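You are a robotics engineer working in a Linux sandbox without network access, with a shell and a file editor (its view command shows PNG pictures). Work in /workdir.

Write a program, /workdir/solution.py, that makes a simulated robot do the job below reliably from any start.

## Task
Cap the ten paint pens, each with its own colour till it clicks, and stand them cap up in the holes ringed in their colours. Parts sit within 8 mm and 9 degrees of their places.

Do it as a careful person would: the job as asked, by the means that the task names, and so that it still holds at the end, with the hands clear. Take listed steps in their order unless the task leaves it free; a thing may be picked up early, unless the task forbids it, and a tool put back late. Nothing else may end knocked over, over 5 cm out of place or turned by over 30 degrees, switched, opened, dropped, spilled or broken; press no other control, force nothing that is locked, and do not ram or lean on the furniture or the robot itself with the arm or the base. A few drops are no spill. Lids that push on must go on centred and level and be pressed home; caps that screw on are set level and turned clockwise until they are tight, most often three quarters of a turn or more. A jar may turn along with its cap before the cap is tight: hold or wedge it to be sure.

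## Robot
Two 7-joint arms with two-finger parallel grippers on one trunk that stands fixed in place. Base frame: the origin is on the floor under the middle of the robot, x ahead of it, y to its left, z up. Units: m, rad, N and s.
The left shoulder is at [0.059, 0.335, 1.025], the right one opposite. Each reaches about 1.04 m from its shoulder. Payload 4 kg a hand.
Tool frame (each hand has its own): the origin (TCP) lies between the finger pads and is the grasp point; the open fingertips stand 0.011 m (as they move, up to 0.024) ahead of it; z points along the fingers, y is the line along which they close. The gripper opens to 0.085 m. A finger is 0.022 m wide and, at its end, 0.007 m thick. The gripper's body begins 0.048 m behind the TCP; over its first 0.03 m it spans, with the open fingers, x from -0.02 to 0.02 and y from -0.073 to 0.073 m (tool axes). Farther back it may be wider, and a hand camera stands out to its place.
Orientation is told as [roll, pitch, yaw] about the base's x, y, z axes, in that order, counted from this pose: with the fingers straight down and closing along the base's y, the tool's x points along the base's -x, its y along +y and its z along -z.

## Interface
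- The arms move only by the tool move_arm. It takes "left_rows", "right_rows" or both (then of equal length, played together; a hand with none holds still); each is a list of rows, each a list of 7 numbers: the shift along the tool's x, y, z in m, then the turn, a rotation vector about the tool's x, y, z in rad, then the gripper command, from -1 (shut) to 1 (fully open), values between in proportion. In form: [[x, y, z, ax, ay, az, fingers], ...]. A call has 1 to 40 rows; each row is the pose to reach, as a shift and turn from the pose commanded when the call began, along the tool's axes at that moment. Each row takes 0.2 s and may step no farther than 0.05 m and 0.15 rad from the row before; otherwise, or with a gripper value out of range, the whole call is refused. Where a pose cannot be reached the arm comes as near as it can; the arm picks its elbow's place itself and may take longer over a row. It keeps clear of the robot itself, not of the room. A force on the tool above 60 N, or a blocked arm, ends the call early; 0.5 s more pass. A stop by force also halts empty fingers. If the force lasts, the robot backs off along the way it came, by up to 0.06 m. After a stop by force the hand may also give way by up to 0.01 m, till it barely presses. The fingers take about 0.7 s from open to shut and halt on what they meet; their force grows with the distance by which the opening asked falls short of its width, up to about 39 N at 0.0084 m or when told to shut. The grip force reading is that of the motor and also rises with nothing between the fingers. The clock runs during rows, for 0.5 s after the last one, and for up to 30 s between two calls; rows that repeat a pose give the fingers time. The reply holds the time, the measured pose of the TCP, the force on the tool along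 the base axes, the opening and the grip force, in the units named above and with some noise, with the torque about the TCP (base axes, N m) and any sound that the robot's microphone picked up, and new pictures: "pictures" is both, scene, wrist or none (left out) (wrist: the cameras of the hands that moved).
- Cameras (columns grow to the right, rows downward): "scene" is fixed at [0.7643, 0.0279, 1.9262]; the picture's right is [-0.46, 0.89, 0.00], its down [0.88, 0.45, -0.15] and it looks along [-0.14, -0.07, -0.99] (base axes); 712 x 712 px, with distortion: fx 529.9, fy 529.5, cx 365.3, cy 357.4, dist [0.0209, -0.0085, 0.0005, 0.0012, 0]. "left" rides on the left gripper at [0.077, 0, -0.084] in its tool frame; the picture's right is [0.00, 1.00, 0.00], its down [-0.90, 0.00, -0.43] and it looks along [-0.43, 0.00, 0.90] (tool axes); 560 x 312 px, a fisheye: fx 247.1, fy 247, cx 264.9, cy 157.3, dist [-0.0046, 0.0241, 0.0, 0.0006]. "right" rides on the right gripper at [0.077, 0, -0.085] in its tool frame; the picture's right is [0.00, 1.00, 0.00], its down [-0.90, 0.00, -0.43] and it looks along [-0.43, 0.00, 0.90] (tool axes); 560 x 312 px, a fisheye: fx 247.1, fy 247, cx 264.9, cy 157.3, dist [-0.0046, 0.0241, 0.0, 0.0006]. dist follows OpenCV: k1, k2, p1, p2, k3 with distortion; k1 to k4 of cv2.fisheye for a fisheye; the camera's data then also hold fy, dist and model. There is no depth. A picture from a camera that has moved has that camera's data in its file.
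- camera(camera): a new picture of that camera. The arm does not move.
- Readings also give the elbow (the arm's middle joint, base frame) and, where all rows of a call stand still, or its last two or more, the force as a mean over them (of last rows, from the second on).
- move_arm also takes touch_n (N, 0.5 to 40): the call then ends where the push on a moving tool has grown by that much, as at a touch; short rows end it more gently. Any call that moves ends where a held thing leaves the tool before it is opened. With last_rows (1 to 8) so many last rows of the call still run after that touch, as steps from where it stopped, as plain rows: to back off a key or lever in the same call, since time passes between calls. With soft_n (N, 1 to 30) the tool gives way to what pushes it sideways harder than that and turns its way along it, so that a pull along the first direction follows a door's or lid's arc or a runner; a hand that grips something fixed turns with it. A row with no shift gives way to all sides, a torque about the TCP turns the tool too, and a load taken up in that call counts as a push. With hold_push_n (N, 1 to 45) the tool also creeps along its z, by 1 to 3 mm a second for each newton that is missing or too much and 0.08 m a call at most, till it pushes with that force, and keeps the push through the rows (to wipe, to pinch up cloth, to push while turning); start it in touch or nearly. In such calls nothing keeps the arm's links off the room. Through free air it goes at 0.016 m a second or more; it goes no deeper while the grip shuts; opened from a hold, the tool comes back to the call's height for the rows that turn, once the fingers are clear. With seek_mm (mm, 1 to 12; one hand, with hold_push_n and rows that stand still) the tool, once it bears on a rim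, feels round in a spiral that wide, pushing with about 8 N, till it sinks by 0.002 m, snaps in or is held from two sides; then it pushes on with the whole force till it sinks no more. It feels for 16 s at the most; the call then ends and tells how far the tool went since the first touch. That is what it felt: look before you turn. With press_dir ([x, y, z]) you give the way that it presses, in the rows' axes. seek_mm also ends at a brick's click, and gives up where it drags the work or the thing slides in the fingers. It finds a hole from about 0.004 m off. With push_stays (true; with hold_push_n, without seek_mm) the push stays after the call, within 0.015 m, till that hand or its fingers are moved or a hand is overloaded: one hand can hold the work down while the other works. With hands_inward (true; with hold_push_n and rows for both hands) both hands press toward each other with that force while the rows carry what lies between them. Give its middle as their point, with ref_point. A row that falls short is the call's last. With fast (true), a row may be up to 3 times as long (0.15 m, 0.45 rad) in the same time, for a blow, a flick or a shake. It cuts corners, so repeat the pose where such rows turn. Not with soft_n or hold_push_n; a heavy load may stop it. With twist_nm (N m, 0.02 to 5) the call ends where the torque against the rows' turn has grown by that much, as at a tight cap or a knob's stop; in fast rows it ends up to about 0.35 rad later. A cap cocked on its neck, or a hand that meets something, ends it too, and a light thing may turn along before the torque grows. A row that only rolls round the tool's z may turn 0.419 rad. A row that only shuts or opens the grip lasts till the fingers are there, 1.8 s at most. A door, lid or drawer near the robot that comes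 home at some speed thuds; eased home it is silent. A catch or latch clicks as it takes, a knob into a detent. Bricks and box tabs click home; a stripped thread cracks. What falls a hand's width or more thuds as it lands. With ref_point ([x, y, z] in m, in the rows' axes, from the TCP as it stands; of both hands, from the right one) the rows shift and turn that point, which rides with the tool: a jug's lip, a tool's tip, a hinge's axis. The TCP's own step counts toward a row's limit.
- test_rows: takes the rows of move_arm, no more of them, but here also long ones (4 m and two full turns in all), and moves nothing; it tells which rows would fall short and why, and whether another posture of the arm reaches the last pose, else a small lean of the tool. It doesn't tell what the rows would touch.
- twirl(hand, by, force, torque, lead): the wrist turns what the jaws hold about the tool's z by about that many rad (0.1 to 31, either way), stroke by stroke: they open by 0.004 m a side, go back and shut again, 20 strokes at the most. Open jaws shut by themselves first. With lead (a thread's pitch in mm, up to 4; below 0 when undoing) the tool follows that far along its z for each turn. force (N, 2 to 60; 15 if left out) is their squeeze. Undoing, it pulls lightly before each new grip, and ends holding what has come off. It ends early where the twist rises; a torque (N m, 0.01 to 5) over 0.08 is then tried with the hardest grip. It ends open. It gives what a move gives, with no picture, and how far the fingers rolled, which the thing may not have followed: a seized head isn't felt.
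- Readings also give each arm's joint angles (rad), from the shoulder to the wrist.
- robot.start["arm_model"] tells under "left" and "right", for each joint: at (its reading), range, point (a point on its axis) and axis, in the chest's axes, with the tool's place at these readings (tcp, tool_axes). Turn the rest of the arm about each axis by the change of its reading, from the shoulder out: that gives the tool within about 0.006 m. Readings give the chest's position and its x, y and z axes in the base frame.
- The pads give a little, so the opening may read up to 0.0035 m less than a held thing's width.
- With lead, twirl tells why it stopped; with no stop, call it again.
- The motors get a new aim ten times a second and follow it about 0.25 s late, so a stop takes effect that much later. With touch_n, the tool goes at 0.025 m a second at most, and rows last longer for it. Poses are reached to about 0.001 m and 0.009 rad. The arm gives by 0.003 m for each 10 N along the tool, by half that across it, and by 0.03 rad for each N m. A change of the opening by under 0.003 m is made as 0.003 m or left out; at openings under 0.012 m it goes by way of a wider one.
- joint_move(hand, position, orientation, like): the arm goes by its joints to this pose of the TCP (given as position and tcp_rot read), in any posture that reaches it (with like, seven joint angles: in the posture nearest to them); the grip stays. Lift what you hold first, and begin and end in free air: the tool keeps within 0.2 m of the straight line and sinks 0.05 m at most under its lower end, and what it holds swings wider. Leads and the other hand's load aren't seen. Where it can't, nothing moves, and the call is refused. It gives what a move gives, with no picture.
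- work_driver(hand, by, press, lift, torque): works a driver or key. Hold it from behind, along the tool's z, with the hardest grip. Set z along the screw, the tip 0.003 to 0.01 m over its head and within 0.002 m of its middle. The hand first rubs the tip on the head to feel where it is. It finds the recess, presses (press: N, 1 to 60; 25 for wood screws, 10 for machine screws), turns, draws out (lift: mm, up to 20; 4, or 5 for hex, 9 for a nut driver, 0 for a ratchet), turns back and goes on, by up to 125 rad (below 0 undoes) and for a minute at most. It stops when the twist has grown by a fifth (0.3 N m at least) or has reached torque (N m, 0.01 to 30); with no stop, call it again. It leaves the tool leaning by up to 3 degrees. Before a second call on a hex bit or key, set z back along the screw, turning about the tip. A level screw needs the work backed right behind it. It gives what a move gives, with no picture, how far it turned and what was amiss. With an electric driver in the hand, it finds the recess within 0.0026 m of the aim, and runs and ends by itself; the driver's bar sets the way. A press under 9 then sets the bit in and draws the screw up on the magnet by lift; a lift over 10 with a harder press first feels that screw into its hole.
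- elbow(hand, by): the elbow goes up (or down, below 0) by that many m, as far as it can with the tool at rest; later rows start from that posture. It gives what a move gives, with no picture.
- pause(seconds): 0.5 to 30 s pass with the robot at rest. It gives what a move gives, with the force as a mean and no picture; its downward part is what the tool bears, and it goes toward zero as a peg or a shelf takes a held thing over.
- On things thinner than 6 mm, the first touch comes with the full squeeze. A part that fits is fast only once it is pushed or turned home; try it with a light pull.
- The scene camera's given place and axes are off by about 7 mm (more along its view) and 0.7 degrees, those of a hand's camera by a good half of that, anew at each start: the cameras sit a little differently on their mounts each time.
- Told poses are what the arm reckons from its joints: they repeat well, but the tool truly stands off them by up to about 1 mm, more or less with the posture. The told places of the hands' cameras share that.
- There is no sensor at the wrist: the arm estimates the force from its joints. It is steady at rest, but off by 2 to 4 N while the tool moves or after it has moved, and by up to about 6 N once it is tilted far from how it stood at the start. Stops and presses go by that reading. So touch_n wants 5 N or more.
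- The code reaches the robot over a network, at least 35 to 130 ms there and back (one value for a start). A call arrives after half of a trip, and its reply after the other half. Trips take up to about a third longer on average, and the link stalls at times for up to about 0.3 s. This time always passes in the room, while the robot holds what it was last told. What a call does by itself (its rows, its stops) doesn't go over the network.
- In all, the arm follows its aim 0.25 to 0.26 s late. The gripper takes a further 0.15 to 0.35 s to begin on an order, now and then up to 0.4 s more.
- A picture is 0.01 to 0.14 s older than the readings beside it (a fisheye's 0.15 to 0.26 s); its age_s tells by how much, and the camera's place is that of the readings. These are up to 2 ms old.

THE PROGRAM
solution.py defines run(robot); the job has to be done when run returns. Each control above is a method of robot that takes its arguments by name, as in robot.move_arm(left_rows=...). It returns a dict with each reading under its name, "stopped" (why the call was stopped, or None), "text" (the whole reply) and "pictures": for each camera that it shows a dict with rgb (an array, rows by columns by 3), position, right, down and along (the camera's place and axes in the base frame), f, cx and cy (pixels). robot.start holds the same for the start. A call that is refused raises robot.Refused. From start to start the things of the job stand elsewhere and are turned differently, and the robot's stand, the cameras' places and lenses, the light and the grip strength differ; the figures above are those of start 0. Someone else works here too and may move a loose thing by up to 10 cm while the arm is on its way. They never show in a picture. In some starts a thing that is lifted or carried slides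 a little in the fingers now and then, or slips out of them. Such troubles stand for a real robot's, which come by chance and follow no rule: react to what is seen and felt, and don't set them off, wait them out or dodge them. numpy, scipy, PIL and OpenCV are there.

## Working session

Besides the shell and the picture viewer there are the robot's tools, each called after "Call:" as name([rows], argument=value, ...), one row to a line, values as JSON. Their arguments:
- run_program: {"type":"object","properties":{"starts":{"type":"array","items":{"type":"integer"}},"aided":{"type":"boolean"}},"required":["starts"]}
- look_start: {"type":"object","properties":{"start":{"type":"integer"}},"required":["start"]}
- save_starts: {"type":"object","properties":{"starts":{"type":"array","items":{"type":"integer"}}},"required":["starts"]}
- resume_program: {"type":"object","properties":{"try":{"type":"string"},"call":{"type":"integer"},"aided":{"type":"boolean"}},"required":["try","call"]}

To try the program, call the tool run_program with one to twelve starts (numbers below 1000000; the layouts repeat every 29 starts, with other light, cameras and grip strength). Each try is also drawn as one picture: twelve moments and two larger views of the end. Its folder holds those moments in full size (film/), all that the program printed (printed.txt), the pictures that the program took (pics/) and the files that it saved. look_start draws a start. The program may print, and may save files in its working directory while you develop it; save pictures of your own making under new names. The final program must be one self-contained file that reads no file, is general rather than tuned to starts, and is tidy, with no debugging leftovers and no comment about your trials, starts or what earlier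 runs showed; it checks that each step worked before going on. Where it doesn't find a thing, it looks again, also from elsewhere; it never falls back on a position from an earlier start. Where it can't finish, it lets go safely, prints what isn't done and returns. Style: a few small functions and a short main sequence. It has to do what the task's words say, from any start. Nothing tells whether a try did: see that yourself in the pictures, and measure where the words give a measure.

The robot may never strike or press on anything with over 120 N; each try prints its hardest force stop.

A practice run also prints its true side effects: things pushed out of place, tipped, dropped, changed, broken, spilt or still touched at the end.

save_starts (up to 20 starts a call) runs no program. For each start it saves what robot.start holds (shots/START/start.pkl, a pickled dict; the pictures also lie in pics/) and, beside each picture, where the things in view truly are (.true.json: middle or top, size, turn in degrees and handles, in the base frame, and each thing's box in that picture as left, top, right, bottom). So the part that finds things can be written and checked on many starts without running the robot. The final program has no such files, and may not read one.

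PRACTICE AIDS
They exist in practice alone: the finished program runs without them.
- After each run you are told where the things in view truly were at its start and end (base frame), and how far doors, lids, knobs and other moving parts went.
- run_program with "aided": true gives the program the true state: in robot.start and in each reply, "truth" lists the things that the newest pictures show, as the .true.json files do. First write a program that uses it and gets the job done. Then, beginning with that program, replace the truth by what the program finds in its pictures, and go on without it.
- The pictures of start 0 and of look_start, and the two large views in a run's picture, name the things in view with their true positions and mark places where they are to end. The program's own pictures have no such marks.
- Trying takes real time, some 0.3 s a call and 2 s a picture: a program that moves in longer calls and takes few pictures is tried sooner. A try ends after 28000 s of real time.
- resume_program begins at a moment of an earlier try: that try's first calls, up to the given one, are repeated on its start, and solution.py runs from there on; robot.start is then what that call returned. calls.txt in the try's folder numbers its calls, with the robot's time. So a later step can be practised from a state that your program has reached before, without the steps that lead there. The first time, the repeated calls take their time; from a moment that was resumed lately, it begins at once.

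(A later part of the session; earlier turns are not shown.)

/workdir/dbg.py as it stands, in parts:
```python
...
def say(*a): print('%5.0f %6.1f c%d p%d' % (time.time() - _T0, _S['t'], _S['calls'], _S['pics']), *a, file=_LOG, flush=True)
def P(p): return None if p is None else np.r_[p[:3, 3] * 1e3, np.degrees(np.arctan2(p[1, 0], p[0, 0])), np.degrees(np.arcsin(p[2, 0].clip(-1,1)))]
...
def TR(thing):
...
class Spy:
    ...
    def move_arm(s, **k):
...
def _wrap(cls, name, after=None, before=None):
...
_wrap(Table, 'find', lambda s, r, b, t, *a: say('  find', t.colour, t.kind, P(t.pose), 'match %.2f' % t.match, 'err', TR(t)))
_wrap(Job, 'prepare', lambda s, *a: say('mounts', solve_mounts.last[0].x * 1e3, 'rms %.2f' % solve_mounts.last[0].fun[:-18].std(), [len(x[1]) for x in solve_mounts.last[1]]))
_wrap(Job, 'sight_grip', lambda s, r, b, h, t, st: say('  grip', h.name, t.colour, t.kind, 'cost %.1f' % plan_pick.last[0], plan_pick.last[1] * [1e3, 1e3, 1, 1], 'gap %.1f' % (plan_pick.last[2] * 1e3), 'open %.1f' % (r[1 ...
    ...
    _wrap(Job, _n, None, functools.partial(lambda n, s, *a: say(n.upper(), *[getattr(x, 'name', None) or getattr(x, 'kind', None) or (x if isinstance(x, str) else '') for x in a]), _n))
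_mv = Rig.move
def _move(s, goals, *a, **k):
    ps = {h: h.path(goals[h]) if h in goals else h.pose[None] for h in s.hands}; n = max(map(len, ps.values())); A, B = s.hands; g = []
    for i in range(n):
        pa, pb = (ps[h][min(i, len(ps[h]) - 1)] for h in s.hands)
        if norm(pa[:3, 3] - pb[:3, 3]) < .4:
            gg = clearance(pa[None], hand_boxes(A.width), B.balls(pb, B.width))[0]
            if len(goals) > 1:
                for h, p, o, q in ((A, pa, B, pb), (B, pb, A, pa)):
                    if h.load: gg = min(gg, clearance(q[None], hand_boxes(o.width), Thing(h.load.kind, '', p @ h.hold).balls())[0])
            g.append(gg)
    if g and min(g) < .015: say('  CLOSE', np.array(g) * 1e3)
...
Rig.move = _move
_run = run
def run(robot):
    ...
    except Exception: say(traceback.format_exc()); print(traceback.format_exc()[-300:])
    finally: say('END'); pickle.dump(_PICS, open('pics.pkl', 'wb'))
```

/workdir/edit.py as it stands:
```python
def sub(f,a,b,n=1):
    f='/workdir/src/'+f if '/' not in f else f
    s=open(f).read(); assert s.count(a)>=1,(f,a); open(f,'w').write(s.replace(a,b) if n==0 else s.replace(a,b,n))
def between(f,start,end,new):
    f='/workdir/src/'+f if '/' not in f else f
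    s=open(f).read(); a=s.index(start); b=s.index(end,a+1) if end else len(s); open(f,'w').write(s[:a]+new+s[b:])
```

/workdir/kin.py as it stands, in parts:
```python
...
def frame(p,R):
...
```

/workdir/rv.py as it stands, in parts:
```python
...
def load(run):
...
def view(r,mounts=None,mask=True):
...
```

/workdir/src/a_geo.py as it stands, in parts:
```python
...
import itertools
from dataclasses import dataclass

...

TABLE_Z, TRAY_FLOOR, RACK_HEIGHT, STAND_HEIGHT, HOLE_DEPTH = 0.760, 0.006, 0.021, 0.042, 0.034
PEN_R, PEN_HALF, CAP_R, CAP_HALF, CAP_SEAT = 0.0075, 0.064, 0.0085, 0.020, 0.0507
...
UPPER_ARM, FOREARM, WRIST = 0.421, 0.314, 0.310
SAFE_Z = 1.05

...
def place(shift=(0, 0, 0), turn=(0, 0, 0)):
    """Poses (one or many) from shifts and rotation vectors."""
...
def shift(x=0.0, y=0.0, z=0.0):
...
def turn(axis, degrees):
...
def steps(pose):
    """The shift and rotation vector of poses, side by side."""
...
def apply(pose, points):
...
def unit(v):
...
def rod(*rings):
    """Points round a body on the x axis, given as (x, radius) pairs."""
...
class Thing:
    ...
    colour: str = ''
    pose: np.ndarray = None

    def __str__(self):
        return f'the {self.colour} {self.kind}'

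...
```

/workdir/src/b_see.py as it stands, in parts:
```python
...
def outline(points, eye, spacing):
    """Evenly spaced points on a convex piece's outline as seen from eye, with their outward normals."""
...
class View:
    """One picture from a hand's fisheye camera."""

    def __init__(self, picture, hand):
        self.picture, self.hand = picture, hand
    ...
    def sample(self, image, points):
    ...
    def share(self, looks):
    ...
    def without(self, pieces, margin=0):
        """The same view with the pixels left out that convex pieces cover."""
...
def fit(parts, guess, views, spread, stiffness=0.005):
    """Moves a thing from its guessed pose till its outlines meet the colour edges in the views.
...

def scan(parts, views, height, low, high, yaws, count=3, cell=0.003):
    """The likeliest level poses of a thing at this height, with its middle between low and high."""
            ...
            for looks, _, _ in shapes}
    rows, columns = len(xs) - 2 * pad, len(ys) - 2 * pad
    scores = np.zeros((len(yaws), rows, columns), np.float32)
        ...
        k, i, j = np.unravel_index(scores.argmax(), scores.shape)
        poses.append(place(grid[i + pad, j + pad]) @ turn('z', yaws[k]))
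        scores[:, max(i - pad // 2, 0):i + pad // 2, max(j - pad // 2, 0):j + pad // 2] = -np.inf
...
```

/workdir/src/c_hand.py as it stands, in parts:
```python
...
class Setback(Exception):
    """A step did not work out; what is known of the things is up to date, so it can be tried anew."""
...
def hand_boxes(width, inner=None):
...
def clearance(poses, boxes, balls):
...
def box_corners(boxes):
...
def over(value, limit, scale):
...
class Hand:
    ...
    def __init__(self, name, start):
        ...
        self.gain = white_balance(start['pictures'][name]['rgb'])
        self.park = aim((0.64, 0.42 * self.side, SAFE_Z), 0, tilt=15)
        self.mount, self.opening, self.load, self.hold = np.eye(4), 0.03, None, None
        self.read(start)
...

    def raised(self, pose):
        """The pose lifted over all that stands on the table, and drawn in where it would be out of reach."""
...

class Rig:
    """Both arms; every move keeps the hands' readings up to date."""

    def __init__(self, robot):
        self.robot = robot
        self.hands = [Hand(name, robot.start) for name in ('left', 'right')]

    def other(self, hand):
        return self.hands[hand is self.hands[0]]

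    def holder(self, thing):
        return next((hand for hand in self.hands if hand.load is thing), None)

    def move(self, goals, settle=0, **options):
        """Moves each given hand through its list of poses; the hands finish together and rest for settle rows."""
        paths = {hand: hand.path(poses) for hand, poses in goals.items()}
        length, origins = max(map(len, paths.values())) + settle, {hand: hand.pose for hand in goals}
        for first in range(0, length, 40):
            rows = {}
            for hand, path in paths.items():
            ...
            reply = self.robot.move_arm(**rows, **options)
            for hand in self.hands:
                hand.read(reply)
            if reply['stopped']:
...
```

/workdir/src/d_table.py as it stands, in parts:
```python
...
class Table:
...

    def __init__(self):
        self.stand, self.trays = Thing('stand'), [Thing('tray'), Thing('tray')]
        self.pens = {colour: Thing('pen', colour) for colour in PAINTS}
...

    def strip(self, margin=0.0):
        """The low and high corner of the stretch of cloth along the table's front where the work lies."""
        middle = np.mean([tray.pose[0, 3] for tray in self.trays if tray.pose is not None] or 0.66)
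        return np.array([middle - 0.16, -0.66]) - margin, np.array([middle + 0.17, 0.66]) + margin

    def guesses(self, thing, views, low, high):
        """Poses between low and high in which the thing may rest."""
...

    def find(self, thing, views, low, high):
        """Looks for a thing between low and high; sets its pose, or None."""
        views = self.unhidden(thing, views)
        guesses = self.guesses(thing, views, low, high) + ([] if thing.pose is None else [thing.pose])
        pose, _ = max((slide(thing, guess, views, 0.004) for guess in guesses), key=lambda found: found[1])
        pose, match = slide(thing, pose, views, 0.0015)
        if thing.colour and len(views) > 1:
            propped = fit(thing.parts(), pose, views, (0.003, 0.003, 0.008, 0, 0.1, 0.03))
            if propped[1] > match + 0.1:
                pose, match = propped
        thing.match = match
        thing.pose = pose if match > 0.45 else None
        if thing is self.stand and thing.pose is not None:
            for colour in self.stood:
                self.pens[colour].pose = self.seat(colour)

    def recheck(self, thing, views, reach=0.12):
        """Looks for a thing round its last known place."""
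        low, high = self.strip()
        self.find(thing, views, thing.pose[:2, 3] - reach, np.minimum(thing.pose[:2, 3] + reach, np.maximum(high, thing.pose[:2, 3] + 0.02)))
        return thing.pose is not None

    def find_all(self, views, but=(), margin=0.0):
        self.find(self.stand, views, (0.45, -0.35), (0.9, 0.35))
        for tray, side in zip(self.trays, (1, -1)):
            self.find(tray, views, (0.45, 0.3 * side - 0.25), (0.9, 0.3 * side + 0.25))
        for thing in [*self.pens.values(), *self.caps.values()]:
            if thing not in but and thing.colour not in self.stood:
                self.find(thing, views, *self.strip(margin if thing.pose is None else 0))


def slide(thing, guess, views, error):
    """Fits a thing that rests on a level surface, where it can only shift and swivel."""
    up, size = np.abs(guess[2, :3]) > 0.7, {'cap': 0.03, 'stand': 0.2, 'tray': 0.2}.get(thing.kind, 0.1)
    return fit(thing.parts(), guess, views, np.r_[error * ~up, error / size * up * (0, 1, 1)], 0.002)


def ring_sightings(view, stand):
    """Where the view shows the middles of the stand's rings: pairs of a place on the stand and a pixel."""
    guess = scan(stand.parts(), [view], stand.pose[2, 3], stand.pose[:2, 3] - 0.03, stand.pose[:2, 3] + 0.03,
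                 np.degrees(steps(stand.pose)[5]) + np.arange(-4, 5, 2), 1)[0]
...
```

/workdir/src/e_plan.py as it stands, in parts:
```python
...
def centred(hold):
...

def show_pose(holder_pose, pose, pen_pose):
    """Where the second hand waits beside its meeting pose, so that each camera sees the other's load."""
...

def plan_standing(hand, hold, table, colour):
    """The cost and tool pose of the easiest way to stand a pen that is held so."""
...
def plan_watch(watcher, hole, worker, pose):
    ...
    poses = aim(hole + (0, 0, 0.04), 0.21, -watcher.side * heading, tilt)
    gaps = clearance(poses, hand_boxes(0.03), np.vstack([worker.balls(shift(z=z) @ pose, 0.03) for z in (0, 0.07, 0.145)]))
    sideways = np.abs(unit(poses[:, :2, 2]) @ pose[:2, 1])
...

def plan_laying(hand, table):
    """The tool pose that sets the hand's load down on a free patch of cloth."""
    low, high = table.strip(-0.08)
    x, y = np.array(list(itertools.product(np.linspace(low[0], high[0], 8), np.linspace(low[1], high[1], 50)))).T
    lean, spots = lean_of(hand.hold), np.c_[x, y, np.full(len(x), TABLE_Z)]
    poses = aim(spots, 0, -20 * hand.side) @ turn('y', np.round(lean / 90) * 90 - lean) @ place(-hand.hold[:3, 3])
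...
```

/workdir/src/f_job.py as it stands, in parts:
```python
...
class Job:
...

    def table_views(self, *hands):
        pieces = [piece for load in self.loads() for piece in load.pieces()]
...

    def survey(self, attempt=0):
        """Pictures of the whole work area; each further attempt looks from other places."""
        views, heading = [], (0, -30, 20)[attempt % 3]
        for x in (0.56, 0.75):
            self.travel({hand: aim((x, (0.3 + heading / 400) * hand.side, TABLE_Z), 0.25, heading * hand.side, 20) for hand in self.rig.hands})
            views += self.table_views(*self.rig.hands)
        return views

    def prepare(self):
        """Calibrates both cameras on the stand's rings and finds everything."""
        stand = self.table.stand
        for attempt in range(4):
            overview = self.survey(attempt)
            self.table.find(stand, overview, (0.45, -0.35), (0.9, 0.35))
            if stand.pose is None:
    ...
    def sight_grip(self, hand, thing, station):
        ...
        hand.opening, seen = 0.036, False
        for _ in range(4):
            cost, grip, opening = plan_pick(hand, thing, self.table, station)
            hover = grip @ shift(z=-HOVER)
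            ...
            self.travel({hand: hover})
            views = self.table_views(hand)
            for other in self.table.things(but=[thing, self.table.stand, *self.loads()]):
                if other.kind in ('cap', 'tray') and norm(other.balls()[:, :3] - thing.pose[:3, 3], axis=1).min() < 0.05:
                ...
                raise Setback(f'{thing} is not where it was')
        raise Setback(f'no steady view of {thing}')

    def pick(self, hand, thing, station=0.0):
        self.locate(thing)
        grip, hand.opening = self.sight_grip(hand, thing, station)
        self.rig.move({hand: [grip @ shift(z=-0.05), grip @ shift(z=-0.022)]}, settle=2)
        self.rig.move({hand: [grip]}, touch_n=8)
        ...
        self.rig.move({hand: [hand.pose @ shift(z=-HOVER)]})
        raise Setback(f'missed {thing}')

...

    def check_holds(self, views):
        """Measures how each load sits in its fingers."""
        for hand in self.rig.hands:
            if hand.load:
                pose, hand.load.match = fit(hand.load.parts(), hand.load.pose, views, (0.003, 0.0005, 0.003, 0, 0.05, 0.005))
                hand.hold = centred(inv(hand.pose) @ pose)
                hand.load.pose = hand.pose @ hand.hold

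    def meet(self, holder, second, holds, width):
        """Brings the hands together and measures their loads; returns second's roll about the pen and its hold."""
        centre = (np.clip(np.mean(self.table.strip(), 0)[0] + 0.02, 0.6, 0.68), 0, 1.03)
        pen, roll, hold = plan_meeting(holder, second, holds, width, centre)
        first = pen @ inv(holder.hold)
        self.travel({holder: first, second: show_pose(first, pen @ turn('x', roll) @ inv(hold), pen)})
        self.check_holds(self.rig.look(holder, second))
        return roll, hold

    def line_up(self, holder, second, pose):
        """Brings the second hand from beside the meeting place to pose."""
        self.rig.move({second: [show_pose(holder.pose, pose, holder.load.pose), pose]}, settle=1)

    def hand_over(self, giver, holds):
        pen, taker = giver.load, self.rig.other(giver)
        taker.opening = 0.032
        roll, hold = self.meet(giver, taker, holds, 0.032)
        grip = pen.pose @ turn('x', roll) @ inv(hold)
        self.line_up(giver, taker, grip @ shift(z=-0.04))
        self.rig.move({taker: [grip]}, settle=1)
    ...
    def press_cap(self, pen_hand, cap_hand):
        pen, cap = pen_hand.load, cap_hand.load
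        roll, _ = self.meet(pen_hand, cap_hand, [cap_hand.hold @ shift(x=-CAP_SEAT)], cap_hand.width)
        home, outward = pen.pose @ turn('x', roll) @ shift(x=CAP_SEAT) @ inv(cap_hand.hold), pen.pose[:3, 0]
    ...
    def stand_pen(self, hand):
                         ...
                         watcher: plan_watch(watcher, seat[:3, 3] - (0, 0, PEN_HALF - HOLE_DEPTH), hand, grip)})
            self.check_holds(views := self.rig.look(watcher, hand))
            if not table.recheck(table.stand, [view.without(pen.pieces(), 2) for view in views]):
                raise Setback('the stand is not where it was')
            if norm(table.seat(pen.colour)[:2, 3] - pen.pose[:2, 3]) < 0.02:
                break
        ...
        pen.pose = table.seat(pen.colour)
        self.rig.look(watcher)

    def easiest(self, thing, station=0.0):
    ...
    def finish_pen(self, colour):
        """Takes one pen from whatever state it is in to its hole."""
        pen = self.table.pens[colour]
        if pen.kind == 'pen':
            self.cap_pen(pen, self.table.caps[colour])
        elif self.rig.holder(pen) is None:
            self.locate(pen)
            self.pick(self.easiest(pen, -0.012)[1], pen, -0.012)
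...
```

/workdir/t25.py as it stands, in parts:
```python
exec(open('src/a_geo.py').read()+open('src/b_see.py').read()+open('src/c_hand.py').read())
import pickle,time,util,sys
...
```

```bash
cd /workdir && cp -r src src_v1 && cat > e1.py <<'E'
from edit import *
sub('a_geo.py','0.042, 0.034','0.042, 0.032')
sub('a_geo.py','SAFE_Z = 1.05','CAMERA = np.array([0.077, 0, -0.084])\nSAFE_Z = 1.05')

# ---- seeing
between('b_see.py','def scan(','    rows, columns = len(xs)','''def from_above(views, looks, xs, ys, height):
    """A map of how much a level plane shows these colours; the nearest views count most."""
    grid = np.stack(np.meshgrid(xs, ys, [height], indexing='ij'), -1)[:, :, 0]
    weights = [view.sample(view.open, grid) / norm(grid - view.pose[:3, 3], axis=-1) ** 4 for view in views]
    return sum(w * view.sample(view.share(looks), grid) for view, w in zip(views, weights)) / (sum(weights) + 1)


def front_edge(views):
    """The x at which the table cloth begins."""
    xs = np.arange(0.34, 0.72, 0.003)
    cloth = from_above(views, ('cloth',), xs, np.arange(-0.55, 0.55, 0.005), TABLE_Z).mean(1)
    return xs[8 + np.convolve(cloth, np.repeat((1, -1), 8), 'valid').argmax()]


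def scan(parts, views, height, low, high, yaws, count=3, cell=0.003):
    """The likeliest level poses of a thing at this height, with its middle between low and high."""
    shapes = [(looks, *outline(points, np.array([0, 0, 10.0]), 0.009)) for looks, points in parts]
    pad = int(max(norm(edge, axis=1).max() for _, edge, _ in shapes) / cell) + 4
    xs, ys = (np.arange(a - pad * cell, b + pad * cell, cell) for a, b in zip(low, high))
    maps = {looks: from_above(views, looks, xs, ys, height) for looks in {looks for looks, _ in parts}}
''')
sub('b_see.py',"place(grid[i + pad, j + pad]) @","shift(xs[i + pad], ys[j + pad], height) @")

# ---- hands
sub('c_hand.py',"        self.park = aim((0.64, 0.42 * self.side, SAFE_Z), 0, tilt=15)\n","")
between('c_hand.py','    def raised(','class Rig','''    def raised(self, pose, height):
        """The pose lifted to a height, and drawn in where it would then be out of reach."""
        if height <= pose[2, 3]:
            return pose
        pose = shift(z=height - pose[2, 3]) @ pose
        wrist = pose[:3, 3] - WRIST * pose[:3, 2] - self.shoulder
        excess = norm(wrist[:2]) - np.sqrt(max(0.71 ** 2 - wrist[2] ** 2, 0))
        return place(-max(excess, 0) * unit(wrist * (1, 1, 0))) @ pose

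    def legs(self, goals):
        """For each goal in turn, the poses a row apart that lead there, rolling the way the last joint can."""
        legs, last_joint = [], self.last_joint
        for start, goal in zip([self.pose, *goals], goals):
            change = inv(start) @ goal
            swing = unit(np.cross((0, 0, 1), change[:3, 2])) * np.arccos(change[2, 2].clip(-1, 1))
            twist = steps(place(turn=-swing) @ change)[5]
            if abs(twist) + norm(swing) > 0.3:
                wanted = (self.posture(goal)[2] - last_joint) * self.side
                twist += 2 * np.pi * np.round((wanted - twist) / (2 * np.pi))
            last_joint += twist * self.side
            count = int(max(norm(change[:3, 3]) / 0.048, np.hypot(norm(swing), twist) / 0.145)) + 1
            part = np.arange(1, count + 1)[:, None] / count
            legs.append(start @ place(part * change[:3, 3], part * swing) @ place(turn=part * (0, 0, twist)))
        return legs

    def boxes(self):
        return hand_boxes(max(self.width, self.opening))

    def pieces(self):
        return [apply(self.pose, points) for points in box_corners(hand_boxes(self.width))]

    def balls(self, pose=np.eye(4), loaded=False):
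        """Balls along the edges of the hand, and through its load if asked, were the hand at this pose."""
        edges = [np.linspace(points[k], points[k + 1], 5) for points in box_corners(self.boxes()) for k in (0, 2, 4, 6)]
        balls = np.c_[apply(pose, np.vstack(edges)), np.full(5 * len(edges), 0.001)]
        return np.vstack([balls, replace(self.load, pose=pose @ self.hold).balls()]) if loaded and self.load else balls


def in_step(routes):
    """The poses of each hand, row by row, such that all hands begin each leg of their routes together."""
    legs = {hand: hand.legs(goals) for hand, goals in routes.items()}
    counts = np.max([[len(leg) for leg in way] for way in legs.values()], 0)
    return {hand: np.concatenate([leg[np.arange(count).clip(max=len(leg) - 1)] for leg, count in zip(way, counts)])
            for hand, way in legs.items()}


def crowding(routes):
    """0 where the hands and their loads keep well clear of each other along their routes."""
    paths = in_step(routes)
    return sum(over(-clearance(inv(paths[a]) @ paths[b], b.boxes(), a.balls(loaded=True)), -0.03, 0.01).sum()
               for a, b in itertools.permutations(paths))


''')
sub('a_geo.py','import dataclass','import dataclass, replace')
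between('c_hand.py','    def move(','        for hand in self.hands:\n            if hand.load and hand.width','''    def move(self, routes, settle=0, **options):
        """Moves each given hand through its list of poses, then rests for settle rows."""
        paths = in_step(routes)
        length, origins = max(map(len, paths.values())) + settle, {hand: hand.pose for hand in routes}
        for first in range(0, length, 40):
            rows = {}
            for hand, path in paths.items():
                poses = path[np.arange(first, min(first + 40, length)).clip(max=len(path) - 1)]
                fingers = np.full(len(poses), hand.opening / 0.0425 - 1)
                rows[hand.name + '_rows'] = np.c_[steps(inv(origins[hand]) @ poses), fingers].tolist()
                origins[hand] = poses[-1]
            try:
                reply = self.robot.move_arm(**rows, **options)
            except self.robot.Refused as refusal:
                raise Setback(f'a move was refused: {refusal}') from None
            for hand in self.hands:
                hand.read(reply)
            if reply['stopped']:
                break
''')

# ---- table
sub('d_table.py','''    def __init__(self):
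        self.stand,''','''    def __init__(self, edge):
        self.edge = edge
        self.stand,''')
between('d_table.py','    def strip(','    def guesses','''    def strip(self, margin=0.0):
        """The low and high corner of the stretch of cloth along the table's front where the work lies."""
        return np.array([self.edge - min(margin, 0.005), -0.62 - margin]), np.array([self.edge + 0.29 + margin, 0.62 + margin])

''')
between('d_table.py','    def find(','def slide','''    def find(self, thing, views, low, high):
        """Looks for a thing between low and high; sets its pose, or None."""
        views = self.unhidden(thing, views)
        found = [slide(thing, guess, views, 0.004) for guess in self.guesses(thing, views, low, high)]
        if thing.pose is not None:
            pose, match = slide(thing, thing.pose, views, 0.002)
            found.append((pose, match + 0.08))
        pose, match = slide(thing, max(found, key=lambda pair: pair[1])[0], views, 0.0015)
        if thing.colour and len(views) > 1:
            propped = fit(thing.parts(), pose, views, (0.003, 0.003, 0.008, 0, 0.1, 0.03))
            if propped[1] > match + 0.1:
                pose, match = propped
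        thing.match = match
        thing.pose = pose if match > 0.45 else None
        if thing is self.stand and thing.pose is not None:
            for colour in self.stood:
                self.pens[colour].pose = self.seat(colour)

    def recheck(self, thing, views, reach=0.12):
        """Looks for a thing round its last known place."""
        middle, (low, high) = thing.pose[:2, 3], self.strip()
        self.find(thing, views, np.maximum(middle - reach, np.minimum(low, middle - 0.01)),
                  np.minimum(middle + reach, np.maximum(high, middle + 0.02)))
        if thing.pose is None:
            raise Setback(f'{thing} is not where it was')

    def refresh(self, thing, views, but):
        """Brings a thing and its neighbours up to date."""
        for other in self.things(but=[thing, *but]):
            gap = norm(other.balls()[:, :3] - thing.pose[:3, 3], axis=1).min()
            if other.kind in ('cap', 'tray') and gap < 0.05:
                pose, match = slide(other, other.pose, views, 0.0015)
                other.pose = pose if match > 0.5 else other.pose
            elif other is self.stand and gap < 0.1 and 0 < abs(slide(other, other.pose, self.unhidden(other, views), 0.002)[1]) < 0.3:
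                self.recheck(other, views)
        self.recheck(thing, views)

    def find_all(self, views, but=(), margin=0.0):
        self.find(self.stand, views, (self.edge + 0.04, -0.35), (self.edge + 0.32, 0.35))
        for tray, side in zip(self.trays, (1, -1)):
            self.find(tray, views, (self.edge + 0.04, 0.3 * side - 0.25), (self.edge + 0.27, 0.3 * side + 0.25))
        for thing in [*self.pens.values(), *self.caps.values()]:
            if thing not in but and thing.colour not in self.stood:
                self.find(thing, views, *self.strip(margin if thing.pose is None else 0))


''')
sub('a_geo.py',"return f'the {self.colour} {self.kind}'","return ' '.join(filter(None, ('the', self.colour, self.kind)))")

# ---- planning
between('e_plan.py','def show_pose','def plan_standing','''def beside(holder_pose, pose):
    """A place for the second hand from which it can come straight in to pose."""
    return place(APART * (holder_pose[:3, 2] - pose[:3, 2])) @ pose


def hidden(points):
    """How far points in a hand's tool frame lie behind its fingers or outside its camera's picture."""
    x, y, z = np.moveaxis(points - CAMERA, -1, 0)
    up, side = x / z.clip(0.01), np.abs(y) / z.clip(0.01)
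    return (over(-up, 0.55 + 0.3 * side.clip(max=0.7), 0.2) + over(up, 0.12, 0.1) + over(side, 1.3, 0.2)).mean(-1)


def plan_show(holder, second, grip):
    """Where the second hand waits beside its grip so that each camera sees the other's load, all in the pen's frame."""
    first = inv(holder.hold)
    along = np.linspace(-0.12, 0.06, 13)
    poses = beside(first, grip) @ shift(x=along)
    cost = (hidden(apply(inv(poses), np.linspace((-0.05, 0, 0), (0.07, 0, 0), 5))) + np.abs(along)
            + over(-clearance(poses, second.boxes(), holder.balls(first, loaded=True)), -0.035, 0.01))
    if second.load:
        cost += 2 * hidden(apply(inv(first) @ poses @ second.hold, rod((-CAP_HALF, 0), (CAP_HALF, 0))))
    return cost.min(), poses[cost.argmin()]


def plan_meeting(holder, second, holds, centre):
    """Places holder's pen in the air for the second hand to have it in one of holds.

    Returns the pen's pose, and in its frame the second hand's waiting pose, its roll about the pen and the hold.
    """
    options = list(itertools.product(range(0, 360, 30), holds))
    grips = np.array([turn('x', roll) @ inv(hold) for roll, hold in options])
    first = inv(holder.hold)
    gaps = clearance(grips, second.boxes(), holder.balls(first))
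    between = np.degrees(np.arccos((grips[:, :3, 1] @ first[:3, 1]).clip(-1, 1)))
    awkward = tightness(gaps - 0.003) + ((between - 90) / 40) ** 2
    heading, rise, spin = np.array(list(itertools.product(range(0, 360, 20), range(-45, 61, 15), range(0, 360, 20)))).T
    pens = place(centre) @ turn('z', heading) @ turn('y', -rise) @ turn('x', spin) @ shift(x=-0.02)

    def cost(hand, poses):
        lowest = apply(poses, np.vstack(box_corners(hand_boxes(0.03)[4:])))[..., 2].min(-1)
        return (hand.strain(poses) + over(poses[:, 2, 2], -0.6, 0.4) + over(hand.side * poses[:, 1, 2], -0.4, 0.3)
                + over(-lowest, -0.96, 0.02))

    own = cost(holder, pens @ first) + (rise / 90) ** 2
    pens, own = pens[np.argsort(own)[:250]], np.sort(own)[:250]
    plans = []
    for k in np.argsort(awkward)[:24]:
        unseen, show = plan_show(holder, second, grips[k])
        total = own + awkward[k] + unseen + cost(second, pens @ grips[k]) + cost(second, pens @ show)
        plans.append((total.min(), pens[total.argmin()], show, *options[k]))
    plan_meeting.last=min(plan[0] for plan in plans)
    return min(plans, key=lambda plan: plan[0])[1:]


''')
sub('e_plan.py',"worker.balls(shift(z=z) @ pose, 0.03)","worker.balls(shift(z=z) @ pose)")
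sub('e_plan.py','''0.5))]



def plan_laying''','''0.5))]


def plan_route(hand, goal, table):
    """Where a hand's way to its goal begins and ends: just high enough to pass over what stands on the table."""
    balls, own = table.balls(), hand.balls(loaded=True)
    tall = np.vstack([np.zeros((0, 4))] + [table.pens[colour].balls() for colour in table.stood])
    for height in (0, 0.88, 0.94, 1.0, SAFE_Z):
        start, end = hand.raised(hand.pose, height), hand.raised(goal, height)
        poses = np.vstack([start[None], hand.legs([start, end])[1]])
        points = apply(poses, own[:, :3]).reshape(-1, 3)
        low = points[points[:, 2] < TABLE_Z + 0.175]
        near = (norm(low[:, None, :2] - tall[::len(tall) // max(len(table.stood), 1) or 1, :2], axis=2) < 0.06).any()
        if points[:, 2].min() > TABLE_Z + 0.055 and not near:
            break
    return start, end


def plan_laying''')
between('e_plan.py','def plan_route','def plan_laying','''def plan_lift(hand, goal, table):
    """A hand's pose and its goal, both lifted just enough for it to pass over what stands on the table."""
    standing = np.array([table.pens[colour].pose[:2, 3] for colour in table.stood]).reshape(-1, 2)
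    for height in (0, 0.88, 0.94, 1.0, SAFE_Z):
        start, end = hand.raised(hand.pose, height), hand.raised(goal, height)
        points = apply(np.vstack([start[None], hand.legs([start, end])[1]]), hand.balls(loaded=True)[:, :3]).reshape(-1, 3)
        near = (norm(points[:, None, :2] - standing, axis=2) < 0.06).any(1)
        if (points[:, 2] > TABLE_Z + np.where(near, 0.175, 0.055)).all():
            break
    return start, end


def plan_routes(goals, table):
    """Routes for both hands that keep them off the table's things and off each other."""
    lifts = {hand: plan_lift(hand, goal, table) for hand, goal in goals.items()}
    plans = [{hand: [*lifts[hand], goal] for hand, goal in goals.items()}]
    for apart in (0.06, 0.12, 0.2):
        plans.append({})
        for hand, goal in goals.items():
            start, end = (hand.raised(pose, SAFE_Z) for pose in (hand.pose, goal))
            plans[-1][hand] = [start, *(shift(y=apart * hand.side) @ pose for pose in (start, end)), end, goal]
    return min(enumerate(plans), key=lambda plan: 2 * plan[0] + crowding(plan[1]))[1]


''')

# ---- job
between('f_job.py','    def __init__','    def table_views','''    def __init__(self, robot):
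        self.rig = Rig(robot)
        self.table = Table(front_edge([View(robot.start['pictures'][hand.name], hand) for hand in self.rig.hands]))

    def loads(self):
        return [hand.load for hand in self.rig.hands if hand.load]

    def travel(self, goals):
        """Takes the hands to their goals; a hand with no goal waits at its side of the table."""
        goals = {hand: goals.get(hand, aim((self.table.edge + 0.15, 0.42 * hand.side, 1.0), 0, tilt=15)) for hand in self.rig.hands}
        reply = self.rig.move(plan_routes(goals, self.table), settle=2)
        for hand, goal in goals.items():
            if reply['stopped'] or norm(steps(inv(hand.pose) @ goal) / np.repeat((0.008, 0.06), 3)) > 1:
                raise Setback(f'the {hand.name} hand did not get to its goal ({reply["stopped"]})')

''')
between('f_job.py','    def survey','    def prepare','''    def survey(self, attempt=0):
        """Pictures of the whole work area; each further attempt looks from other places."""
        views, heading = [], (0, -30, 20)[attempt % 3]
        for x, y in ((0.02, 0.38), (0.12, 0.18), (0.23, 0.36)):
            poses = {hand: aim((self.table.edge + x, y * hand.side, TABLE_Z), 0.25, heading * hand.side, 20) for hand in self.rig.hands}
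            self.travel({hand: hand.raised(pose, SAFE_Z if hand.load else 0) for hand, pose in poses.items()})
            views += self.table_views(*self.rig.hands)
        return views

''')
sub('f_job.py',"self.table.find(stand, overview, (0.45, -0.35), (0.9, 0.35))","self.table.find_stand(overview)")
sub('d_table.py','''    def find_all(self, views, but=(), margin=0.0):
        self.find(self.stand, views, (self.edge + 0.04, -0.35), (self.edge + 0.32, 0.35))
''','''    def find_stand(self, views):
        self.find(self.stand, views, (self.edge + 0.04, -0.35), (self.edge + 0.32, 0.35))

    def find_all(self, views, but=(), margin=0.0):
        self.find_stand(views)
''')
between('f_job.py','            views = self.table_views(hand)\n',"        raise Setback(f'no steady view",'''            self.table.refresh(thing, self.table_views(hand), self.loads())
            seen = True
''')
sub('f_job.py','''        self.locate(thing)
        grip, hand.opening''','''        self.locate(thing)
        self.locate(self.table.stand)
        grip, hand.opening''')
between('f_job.py','    def check_holds','    def hand_over','''    def check_holds(self, views):
        """Measures how each load sits in its fingers; it may have slid or swivelled there."""
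        for hand in self.rig.hands:
            if hand.load:
                parts, pads, best = hand.load.parts(), hand.pose @ shift(z=TIP - 0.01), (-1, None)
                for angle in (0, -10, 10, -22, 22, -36, 36):
                    if abs(angle) <= 10 or best[0] < 0.4:
                        guess = pads @ turn('y', angle) @ inv(pads) @ hand.load.pose
                        pose, _ = fit(parts, guess, views, (0.005, 0.0003, 0.005, 0, 0.06, 0.003))
                        pose, match = fit(parts, pose, views, (0.001, 0.0005, 0.001, 0, 0.02, 0.005))
                        best = max(best, (match - 0.004 * abs(angle), pose), key=lambda pair: pair[0])
                hand.load.match = best[0]
                hand.hold = centred(inv(hand.pose) @ best[1])
                hand.load.pose = hand.pose @ hand.hold

    def meet(self, holder, second, holds):
        """Brings the hands together and measures their loads; returns second's roll about the pen and its hold."""
        pen, show, roll, hold = plan_meeting(holder, second, holds, (np.clip(self.table.edge + 0.16, 0.6, 0.7), 0, 1.03))
        self.travel({holder: pen @ inv(holder.hold), second: pen @ show})
        self.check_holds(self.rig.look(holder, second))
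        return roll, hold

    def line_up(self, holder, second, pose):
        """Brings the second hand from beside the meeting place to pose."""
        self.rig.move({second: [beside(holder.pose, pose), pose]}, settle=1)

''')
sub('f_job.py',"self.meet(giver, taker, holds, 0.032)","self.meet(giver, taker, holds)")
sub('f_job.py',"shift(x=-CAP_SEAT)], cap_hand.width)","shift(x=-CAP_SEAT)])")
sub('f_job.py','''            if not table.recheck(table.stand, [view.without(pen.pieces(), 2) for view in views]):
                raise Setback('the stand is not where it was')
''','''            table.recheck(table.stand, [view.without(pen.pieces(), 2) for view in views])
''')
sub('f_job.py','''        self.rig.look(watcher, hand)
        self.rig.move({hand: [above]})
''','')
sub('f_job.py','''        self.rig.look(watcher)
''','''        pen.match = fit(pen.parts(), pen.pose, self.rig.look(watcher, hand), (0.002, 0.002, 0.002, 0, 0.03, 0.03))[1]
''')
sub('f_job.py','''        pen = self.table.pens[colour]
        if pen.kind''','''        pen = self.table.pens[colour]
        for hand in self.rig.hands:
            if hand.load and hand.load.colour != colour:
                self.put_down(hand)
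        if pen.kind''')
E
python3 e1.py
python3 - <<'E'
from edit import *
f='/workdir/dbg.py'
between(f,'_mv = Rig.move','_run = run','''_mv = Rig.move
def _move(s, goals, *a, **k):
    if len(goals) > 1:
        c = crowding(goals); n = len(next(iter(goals.values())))
        if c > 1 or n > 3: say('  ROUTE', n, 'crowding %.1f' % c)
    return _mv(s, goals, *a, **k)
Rig.move = _move
_wrap(Job, 'stand_pen', lambda s, r, b, h: say('  stood match %.2f' % s.table.pens[s.table.stood[-1]].match, TR(s.table.pens[s.table.stood[-1]])))
_STATES = {}
_wrap(Job, 'finish_pen', None, lambda s, c: _STATES.__setitem__(_S['calls'], pickle.dumps((c, s.table.edge, s.table.stood, [(t.kind, t.colour, t.pose) for t in [s.table.stand, *s.table.trays, *s.table.pens.values(), *s.table.caps.values()]], [{**h.__dict__, 'load': h.load and (h.load.kind, h.load.colour)} for h in s.rig.hands]))))
''')
sub(f,"pickle.dump(_PICS, open('pics.pkl', 'wb'))","pickle.dump(_PICS, open('pics.pkl', 'wb')); pickle.dump(_STATES, open('states.pkl', 'wb'))")
E
sh mk.sh && time python3 mock.py 0 && grep -E "SETB|MOCK r|ROUTE|Trace|Error|meet|END" log.txt | cut -c1-150 | head -70
```

```text
Traceback (most recent call last):
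  File "/workdir/mock.py", line 72, in <module>
    if __name__=='__main__': S.run(Mock(int(sys.argv[1])))
                                   ~~~~^^^^^^^^^^^^^^^^^^
  File "/workdir/mock.py", line 13, in __init__
    s.tab=tb=S.Table(); t=T['pen stand']; tb.stand.pose=place([*t['centre'][:2],.802])@turn('z',t['yaw'])
             ~~~~~~~^^
TypeError: Table.__init__() missing 1 required positional argument: 'edge'

real	0m0.598s
user	0m0.743s
sys	0m0.056s
```

```bash
cd /workdir && sed -i 's/S.Table();/S.Table(0.5);/' mock.py && time python3 mock.py 0 && grep -E "SETB|MOCK r|ROUTE|Trace|Error|meet|END|stood m" log.txt | cut -c1-150 | head -70
```

```text
Setback: missed the brown cap
Setback: missed the brown cap
Setback: missed the brown cap
Setback: missed the brown cap
Setback: missed the brown cap
All ten pens are capped and stand in their holes.
   46   39.1 c34 p17   meet cost 0.1 roll 270 [-50.7  17.7  -0.9] pen [ 680.9   -0.  1024.9    0.    15. ]
   47   48.7 c42 p19   meet cost 0.3 roll 270 [-24.1  66.7  65. ] pen [ 697.1  -14.5 1016.7   80.5   45.9]
   49   60.5 c56 p23   stood match 0.53 [ 0.  -0.1  0. ]
   54   79.8 c72 p28   meet cost 1.0 roll 270 [ 50.7  19.  179.5] pen [ 716.     5.8 1039.9 -160.1  -30.1]
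   54   92.8 c80 p30   meet cost 0.3 roll 270 [-24.1  66.7  65. ] pen [ 696.8  -14.9 1016.8   80.6   46.1]
   57  104.6 c94 p34   stood match 0.52 [ 0.  -0.1  0. ]
   61  121.5 c110 p39   meet cost 0.1 roll 270 [-48.1  16.9  -2.3] pen [ 680.8   -0.  1024.9   -0.    15. ]
   62  131.1 c118 p41   meet cost 0.3 roll 270 [-24.1  66.7  65. ] pen [ 697.   -14.4 1016.9   80.4   45.9]
   65  142.9 c132 p45   stood match 0.53 [-0. -0.  0.]
   67  159.4 c145 p47 SETBACK missed the brown cap
   68  165.2 c152 p48 SETBACK missed the brown cap
   68  171.0 c159 p49 SETBACK missed the brown cap
   69  176.8 c166 p50 SETBACK missed the brown cap
   70  182.6 c173 p51 SETBACK missed the brown cap
   70  186.7 c176 p51 MOCK rest brown pen [676.6 518.  768.5]
   74  211.1 c195 p56   meet cost 0.1 roll 90 [-58.1  22.8   1.7] pen [ 681.     6.9 1030.   -20.     0. ]
   75  220.7 c203 p58   meet cost 0.7 roll 90 [-14.8  70.1  75. ] pen [ 696.7   18.9 1020.8  -80.    31.8]
   78  232.9 c217 p62   stood match 0.51 [-0. -0.  0.]
   82  253.0 c233 p67   meet cost 1.0 roll 90 [ 50.7  18.7 179.8] pen [ 716.    -5.8 1039.9  160.   -30. ]
   83  266.0 c241 p69   meet cost 0.4 roll 90 [-14.8  70.1  75. ] pen [ 697.    14.6 1016.7  -80.4   45.8]
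   85  277.8 c255 p73   stood match 0.60 [0. 0. 0.]
   89  294.7 c271 p78   meet cost 0.2 roll 90 [-56.7  20.6   1.5] pen [ 680.6    0.  1024.8   -0.    15. ]
   90  304.3 c279 p80   meet cost 0.4 roll 90 [-14.8  70.1  75. ] pen [ 697.2   14.2 1016.4  -80.4   45.7]
   93  316.7 c293 p84   stood match 0.51 [-0.1  0.   0. ]
   94  316.7 c293 p84   ROUTE 5 crowding 0.0
   97  338.6 c309 p89   meet cost 0.1 roll 270 [-50.6  20.2  -0. ] pen [ 684.7  -12.9 1030.    40.1   -0.1]
   98  347.4 c317 p91   meet cost 0.4 roll 270 [-32.7  61.7  55. ] pen [ 690.9  -16.1 1019.9   59.8   30.5]
  100  359.6 c331 p95   stood match 0.49 [-0.1 -0.   0. ]
  104  381.9 c347 p100   meet cost 0.9 roll 270 [  62.1   18.5 -179.5] pen [ 713.1   -4.7 1043.9  160.1  -45. ]
  105  395.1 c355 p102   meet cost 0.8 roll 270 [-24.1  66.7  65. ] pen [ 696.5  -20.1 1020.6   80.    32.1]
  108  407.5 c369 p106   stood match 0.40 [ 0.  -0.1  0. ]
  112  427.6 c385 p111   meet cost 0.9 roll 90 [ 40.   23.9 179.3] pen [ 716.1   -5.9 1039.9  160.1  -30.1]
  113  440.2 c393 p113   meet cost 0.3 roll 90 [-32.7  61.7  55. ] pen [ 692.5   13.  1016.9  -60.    46.3]
  116  452.0 c407 p117   stood match 0.52 [-0.  0.  0.]
  119  468.5 c423 p122   meet cost 0.1 roll 90 [-50.4  13.3  -5.9] pen [ 680.8   -0.4 1024.4    0.    15. ]
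  120  478.1 c431 p124   meet cost 0.3 roll 90 [-24.1  66.7  65. ] pen [ 697.2   14.2 1016.6  -80.3   45.5]
  122  489.9 c445 p128   stood match 0.50 [ 0. -0.  0.]
  122  492.8 c446 p128 END
real	2m2.902s
user	2m0.846s
sys	0m1.436s
```

```bash
cd /workdir && grep -E "brown cap" log.txt | cut -c1-170 | head -12;  grep -E "hold|grip" log.txt | cut -c1-170 | tail -24
```

```text
   41   20.0 c18 p12   find brown cap [ 725.2 -504.8  768.5    5.9   -0. ] match 0.91 err [0.2 0.2 0.5]
   67  155.1 c140 p47   find brown cap [ 723.8 -504.8  780.   -76.5   90. ] match 0.79 err [-1.2  0.2 12. ]
   67  155.1 c140 p47   grip right brown cap cost 0.0 [ 0.   8.  -6.6  5.6] gap 7.3 open 24.8
   67  159.4 c145 p47 SETBACK missed the brown cap
   68  160.9 c147 p48   find brown cap [ 722.1 -505.6  780.   -77.7   90. ] match 0.76 err [-2.9 -0.6 12. ]
   68  160.9 c147 p48   grip right brown cap cost 0.0 [-0.   8.  -6.5  5.5] gap 8.2 open 25.7
   68  165.2 c152 p48 SETBACK missed the brown cap
   68  166.7 c154 p49   find brown cap [ 721.8 -505.2  780.   -68.2   90. ] match 0.77 err [-3.2 -0.2 12. ]
   68  166.7 c154 p49   grip right brown cap cost 0.0 [  0.    8.   -6.4 -84.6] gap 8.5 open 26.0
   68  171.0 c159 p49 SETBACK missed the brown cap
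   69  172.5 c161 p50   find brown cap [ 722.  -505.3  780.     9.6   90. ] match 0.76 err [-3.  -0.3 12. ]
   69  172.5 c161 p50   grip right brown cap cost 0.0 [ 0.1  8.  -6.3  5.3] gap 8.3 open 25.8
   95  321.8 c295 p85   grip right black pen cost 0.7 [ -0.5   7.7 -29.4   5. ] gap 3.2 open 20.7
   96  330.3 c301 p86   grip left black cap cost 0.3 [  0.1   3.8   0.  -11.7] gap 14.3 open 26.5
   97  338.6 c309 p89   hold left cap [ 0.1 20.2 -0. ] -> [-0.4 20.8  0.1] match 0.88 true (array([-0.2, 20.7,  0. ]), 0, 90)
   97  338.6 c309 p89   hold right pen [ 10.9  22.4 -29.4] -> [ 10.9  22.4 -29.5] match 0.76 true (array([10.7, 22.3,  0. ]), 0, 90)
   98  347.4 c317 p91   hold right capped pen [ 10.9  22.4 -29.5] -> [ 10.3  21.4 -29. ] match 0.73 true (array([10.7, 22.3,  0. ]), 0, 60)
   99  355.2 c325 p93   hold left capped pen [-32.7  61.7  55. ] -> [-32.2  61.7  54.8] match 0.74 true (array([-32.2,  61. ,  -0. ]), 0, 0)
  102  363.7 c333 p96   grip right yellow pen cost 1.8 [ -1.1   4.5 -27.2  20.7] gap 10.3 open 26.5
  102  372.4 c339 p97   grip left yellow cap cost 0.8 [11.4  4.9 -0.5 -6.2] gap 3.4 open 20.9
  104  381.9 c347 p100   hold left cap [  11.4   19.  -179.5] -> [ 11.5  19.3 178.6] match 0.99 true (array([11.2, 19.5,  0. ]), 0, 133)
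  104  381.9 c347 p100   hold right pen [ 11.7  25.5 -27.2] -> [ 11.9  25.7 -27.2] match 0.90 true (array([11.7, 25.6,  0. ]), 0, 135)
  105  395.1 c355 p102   hold right capped pen [ 11.9  25.7 -27.2] -> [ 10.8  22.8 -25.1] match 0.80 true (array([11.7, 25.6,  0. ]), 0, 58)
  106  402.9 c363 p104   hold left capped pen [-24.1  66.7  65. ] -> [-23.3  64.8  64.9] match 0.79 true (array([-23.2,  64.8,  -0. ]), 0, 0)
  110  411.0 c371 p107   grip left green pen cost 0.0 [-0.1  8.9  0.  -3.4] gap 4.0 open 21.5
  111  418.1 c377 p108   grip right green cap cost 3.1 [-10.7   0.6   0.7  -8.8] gap 1.5 open 20.5
  112  427.6 c385 p111   hold left pen [12.1 15.1  0. ] -> [12.3 15.1 -0. ] match 0.89 true (array([12.3, 15.1, -0. ]), 0, 120)
  112  427.6 c385 p111   hold right cap [-10.7  23.3 179.3] -> [-11.1  23.9 178.4] match 0.99 true (array([-11. ,  23.8,  -0. ]), 0, 119)
  113  440.2 c393 p113   hold left capped pen [12.3 15.1 -0. ] -> [12.4 13.8  1.2] match 0.84 true (array([12.3, 15.1, -0. ]), 0, 44)
  114  447.6 c401 p115   hold right capped pen [-32.7  61.7  55. ] -> [-32.8  62.   54.7] match 0.79 true (array([-32.8,  61.9,   0. ]), 0, 0)
  117  455.3 c409 p118   grip left brown pen cost 0.2 [ 0.1  7.2  0.  -0. ] gap 1000.0 open 26.5
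  117  461.4 c415 p119   grip right brown cap cost 0.0 [-0.1  5.4 -5.9 -0.8] gap 1000.0 open 26.5
  119  468.5 c423 p122   hold left pen [11.9 16.9  0. ] -> [11.9 17.4  0. ] match 0.87 true (array([12. , 17.4, -0. ]), 0, 75)
  119  468.5 c423 p122   hold right cap [ 0.1 18.6 -5.9] -> [ 0.  18.9 -5.5] match 0.92 true (array([-0.1, 19.1,  0. ]), 0, 75)
  120  478.1 c431 p124   hold left capped pen [11.9 17.4  0. ] -> [12.2 16.6  0.6] match 0.77 true (array([12. , 17.4, -0. ]), 0, 45)
  121  485.5 c439 p126   hold right capped pen [-24.1  66.7  65. ] -> [-24.1  66.7  64.9] match 0.75 true (array([-24.2,  66.9,   0. ]), 0, 0)
```

```bash
cd /workdir && cat > e2.py <<'E'
from edit import *
between('d_table.py','    def find(','    def find_stand','''    def put(self, thing, pose):
        thing.pose = pose
        if thing is self.stand and pose is not None:
            for colour in self.stood:
                self.pens[colour].pose = self.seat(colour)

    def lose(self, thing, reason):
        """Notes that a thing is not where it was thought to be."""
        thing.misses, thing.pose = (*thing.misses, thing.pose[:2, 3]), None
        return Setback(f'{thing} {reason}')

    def find(self, thing, views, low, high):
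        """Looks for a thing between low and high; sets its pose, or None."""
        views = self.unhidden(thing, views)
        guesses = self.guesses(thing, views, low, high) + ([] if thing.pose is None else [thing.pose])
        pose, _ = max((slide(thing, guess, views, 0.004) for guess in guesses),
                      key=lambda found: found[1] - 0.2 * sum(norm(found[0][:2, 3] - miss) < 0.02 for miss in thing.misses))
        pose, match = slide(thing, pose, views, 0.0015)
        if thing.colour:
            propped = fit(thing.parts(), pose, views, (0.003, 0.003, 0.008, 0, 0.1, 0.03))
            if propped[1] > match + 0.1:
                pose, match = propped
        thing.match = match
        self.put(thing, pose if match > 0.45 else None)

    def recheck(self, thing, views):
        """Confirms and refines a thing's pose from close by."""
        views = self.unhidden(thing, views)
        pose, match = slide(thing, slide(thing, thing.pose, views, 0.004)[0], views, 0.0015)
        thing.match = match
        if match < 0.35:
            raise self.lose(thing, 'is not where it was')
        self.put(thing, pose)

    def refresh(self, thing, views, but):
        """Brings a thing and its neighbours up to date."""
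        for other in self.things(but=[thing, *but]):
            gap = norm(other.balls()[:, :3] - thing.pose[:3, 3], axis=1).min()
            if other.kind in ('cap', 'tray') and gap < 0.05:
                pose, match = slide(other, other.pose, views, 0.0015)
                other.pose = pose if match > 0.5 else other.pose
            elif other is self.stand and gap < 0.1:
                other.match = slide(other, other.pose, self.unhidden(other, views), 0.002)[1]
                if 0 < abs(other.match) < 0.15:
                    raise self.lose(other, 'has been moved')
        self.recheck(thing, views)

''')
sub('a_geo.py',"    pose: np.ndarray = None\n","    pose: np.ndarray = None\n    misses: tuple = ()\n")
between('f_job.py','    def survey','        for x, y in','''    def survey(self):
        """Pictures of the whole work area, each time from other places."""
        views, heading = [], next(self.headings)
''')
sub('f_job.py',"        self.rig = Rig(robot)\n","        self.rig, self.headings = Rig(robot), itertools.cycle((0, -25, 15))\n")
sub('f_job.py','''        for attempt in range(4):
            overview = self.survey(attempt)''','''        for _ in range(4):
            overview = self.survey()''')
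sub('f_job.py','self.survey(attempt)','self.survey()')
sub('f_job.py',"raise Setback(f'missed {thing}')","raise self.table.lose(thing, 'was missed')")
f='/workdir/dbg.py'
sub(f,"_wrap(Job, 'prepare'","""_wrap(Table, 'recheck', lambda s, r, b, t, *a: say('  recheck', t.colour, t.kind, P(t.pose), 'match %.2f' % t.match, 'err', TR(t), 'moved %.1f' % (1e3 * norm(b[:3, 3] - t.pose[:3, 3]))), lambda s, t, v: t.pose)
_wrap(Table, 'lose', None, lambda s, t, r: say('  lose', t.colour, t.kind, P(t.pose), 'match %.2f' % t.match, 'err', TR(t)))
_wrap(Job, 'prepare'""")
E
python3 e2.py; sh mk.sh && time python3 mock.py 3 && grep -E "SETB|MOCK r|ROUTE|Trace|Error|END|stood m" log.txt | cut -c1-150 | head -70
```

```text
All ten pens are capped and stand in their holes.
   50   69.3 c56 p23   stood match 0.52 [ 0.1 -0.   0. ]
   56  121.7 c96 p35   stood match 0.47 [0. 0. 0.]
   63  161.4 c134 p46   stood match 0.45 [ 0.1 -0.   0. ]
   69  201.1 c172 p57   stood match 0.47 [0. 0. 0.]
   76  242.0 c210 p68   stood match 0.54 [0.  0.1 0. ]
   76  242.0 c210 p68   ROUTE 5 crowding 0.0
   81  284.3 c248 p79   stood match 0.48 [-0.   0.1  0. ]
   87  332.0 c286 p90   stood match 0.57 [ 0.1 -0.1  0. ]
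   93  378.3 c324 p101   stood match 0.47 [-0.1  0.1  0. ]
   99  422.6 c362 p112   stood match 0.41 [0.  0.3 0. ]
  104  463.7 c400 p123   stood match 0.46 [0.  0.1 0. ]
  104  467.2 c401 p123 END
real	1m44.803s
user	1m43.453s
sys	0m1.168s
```

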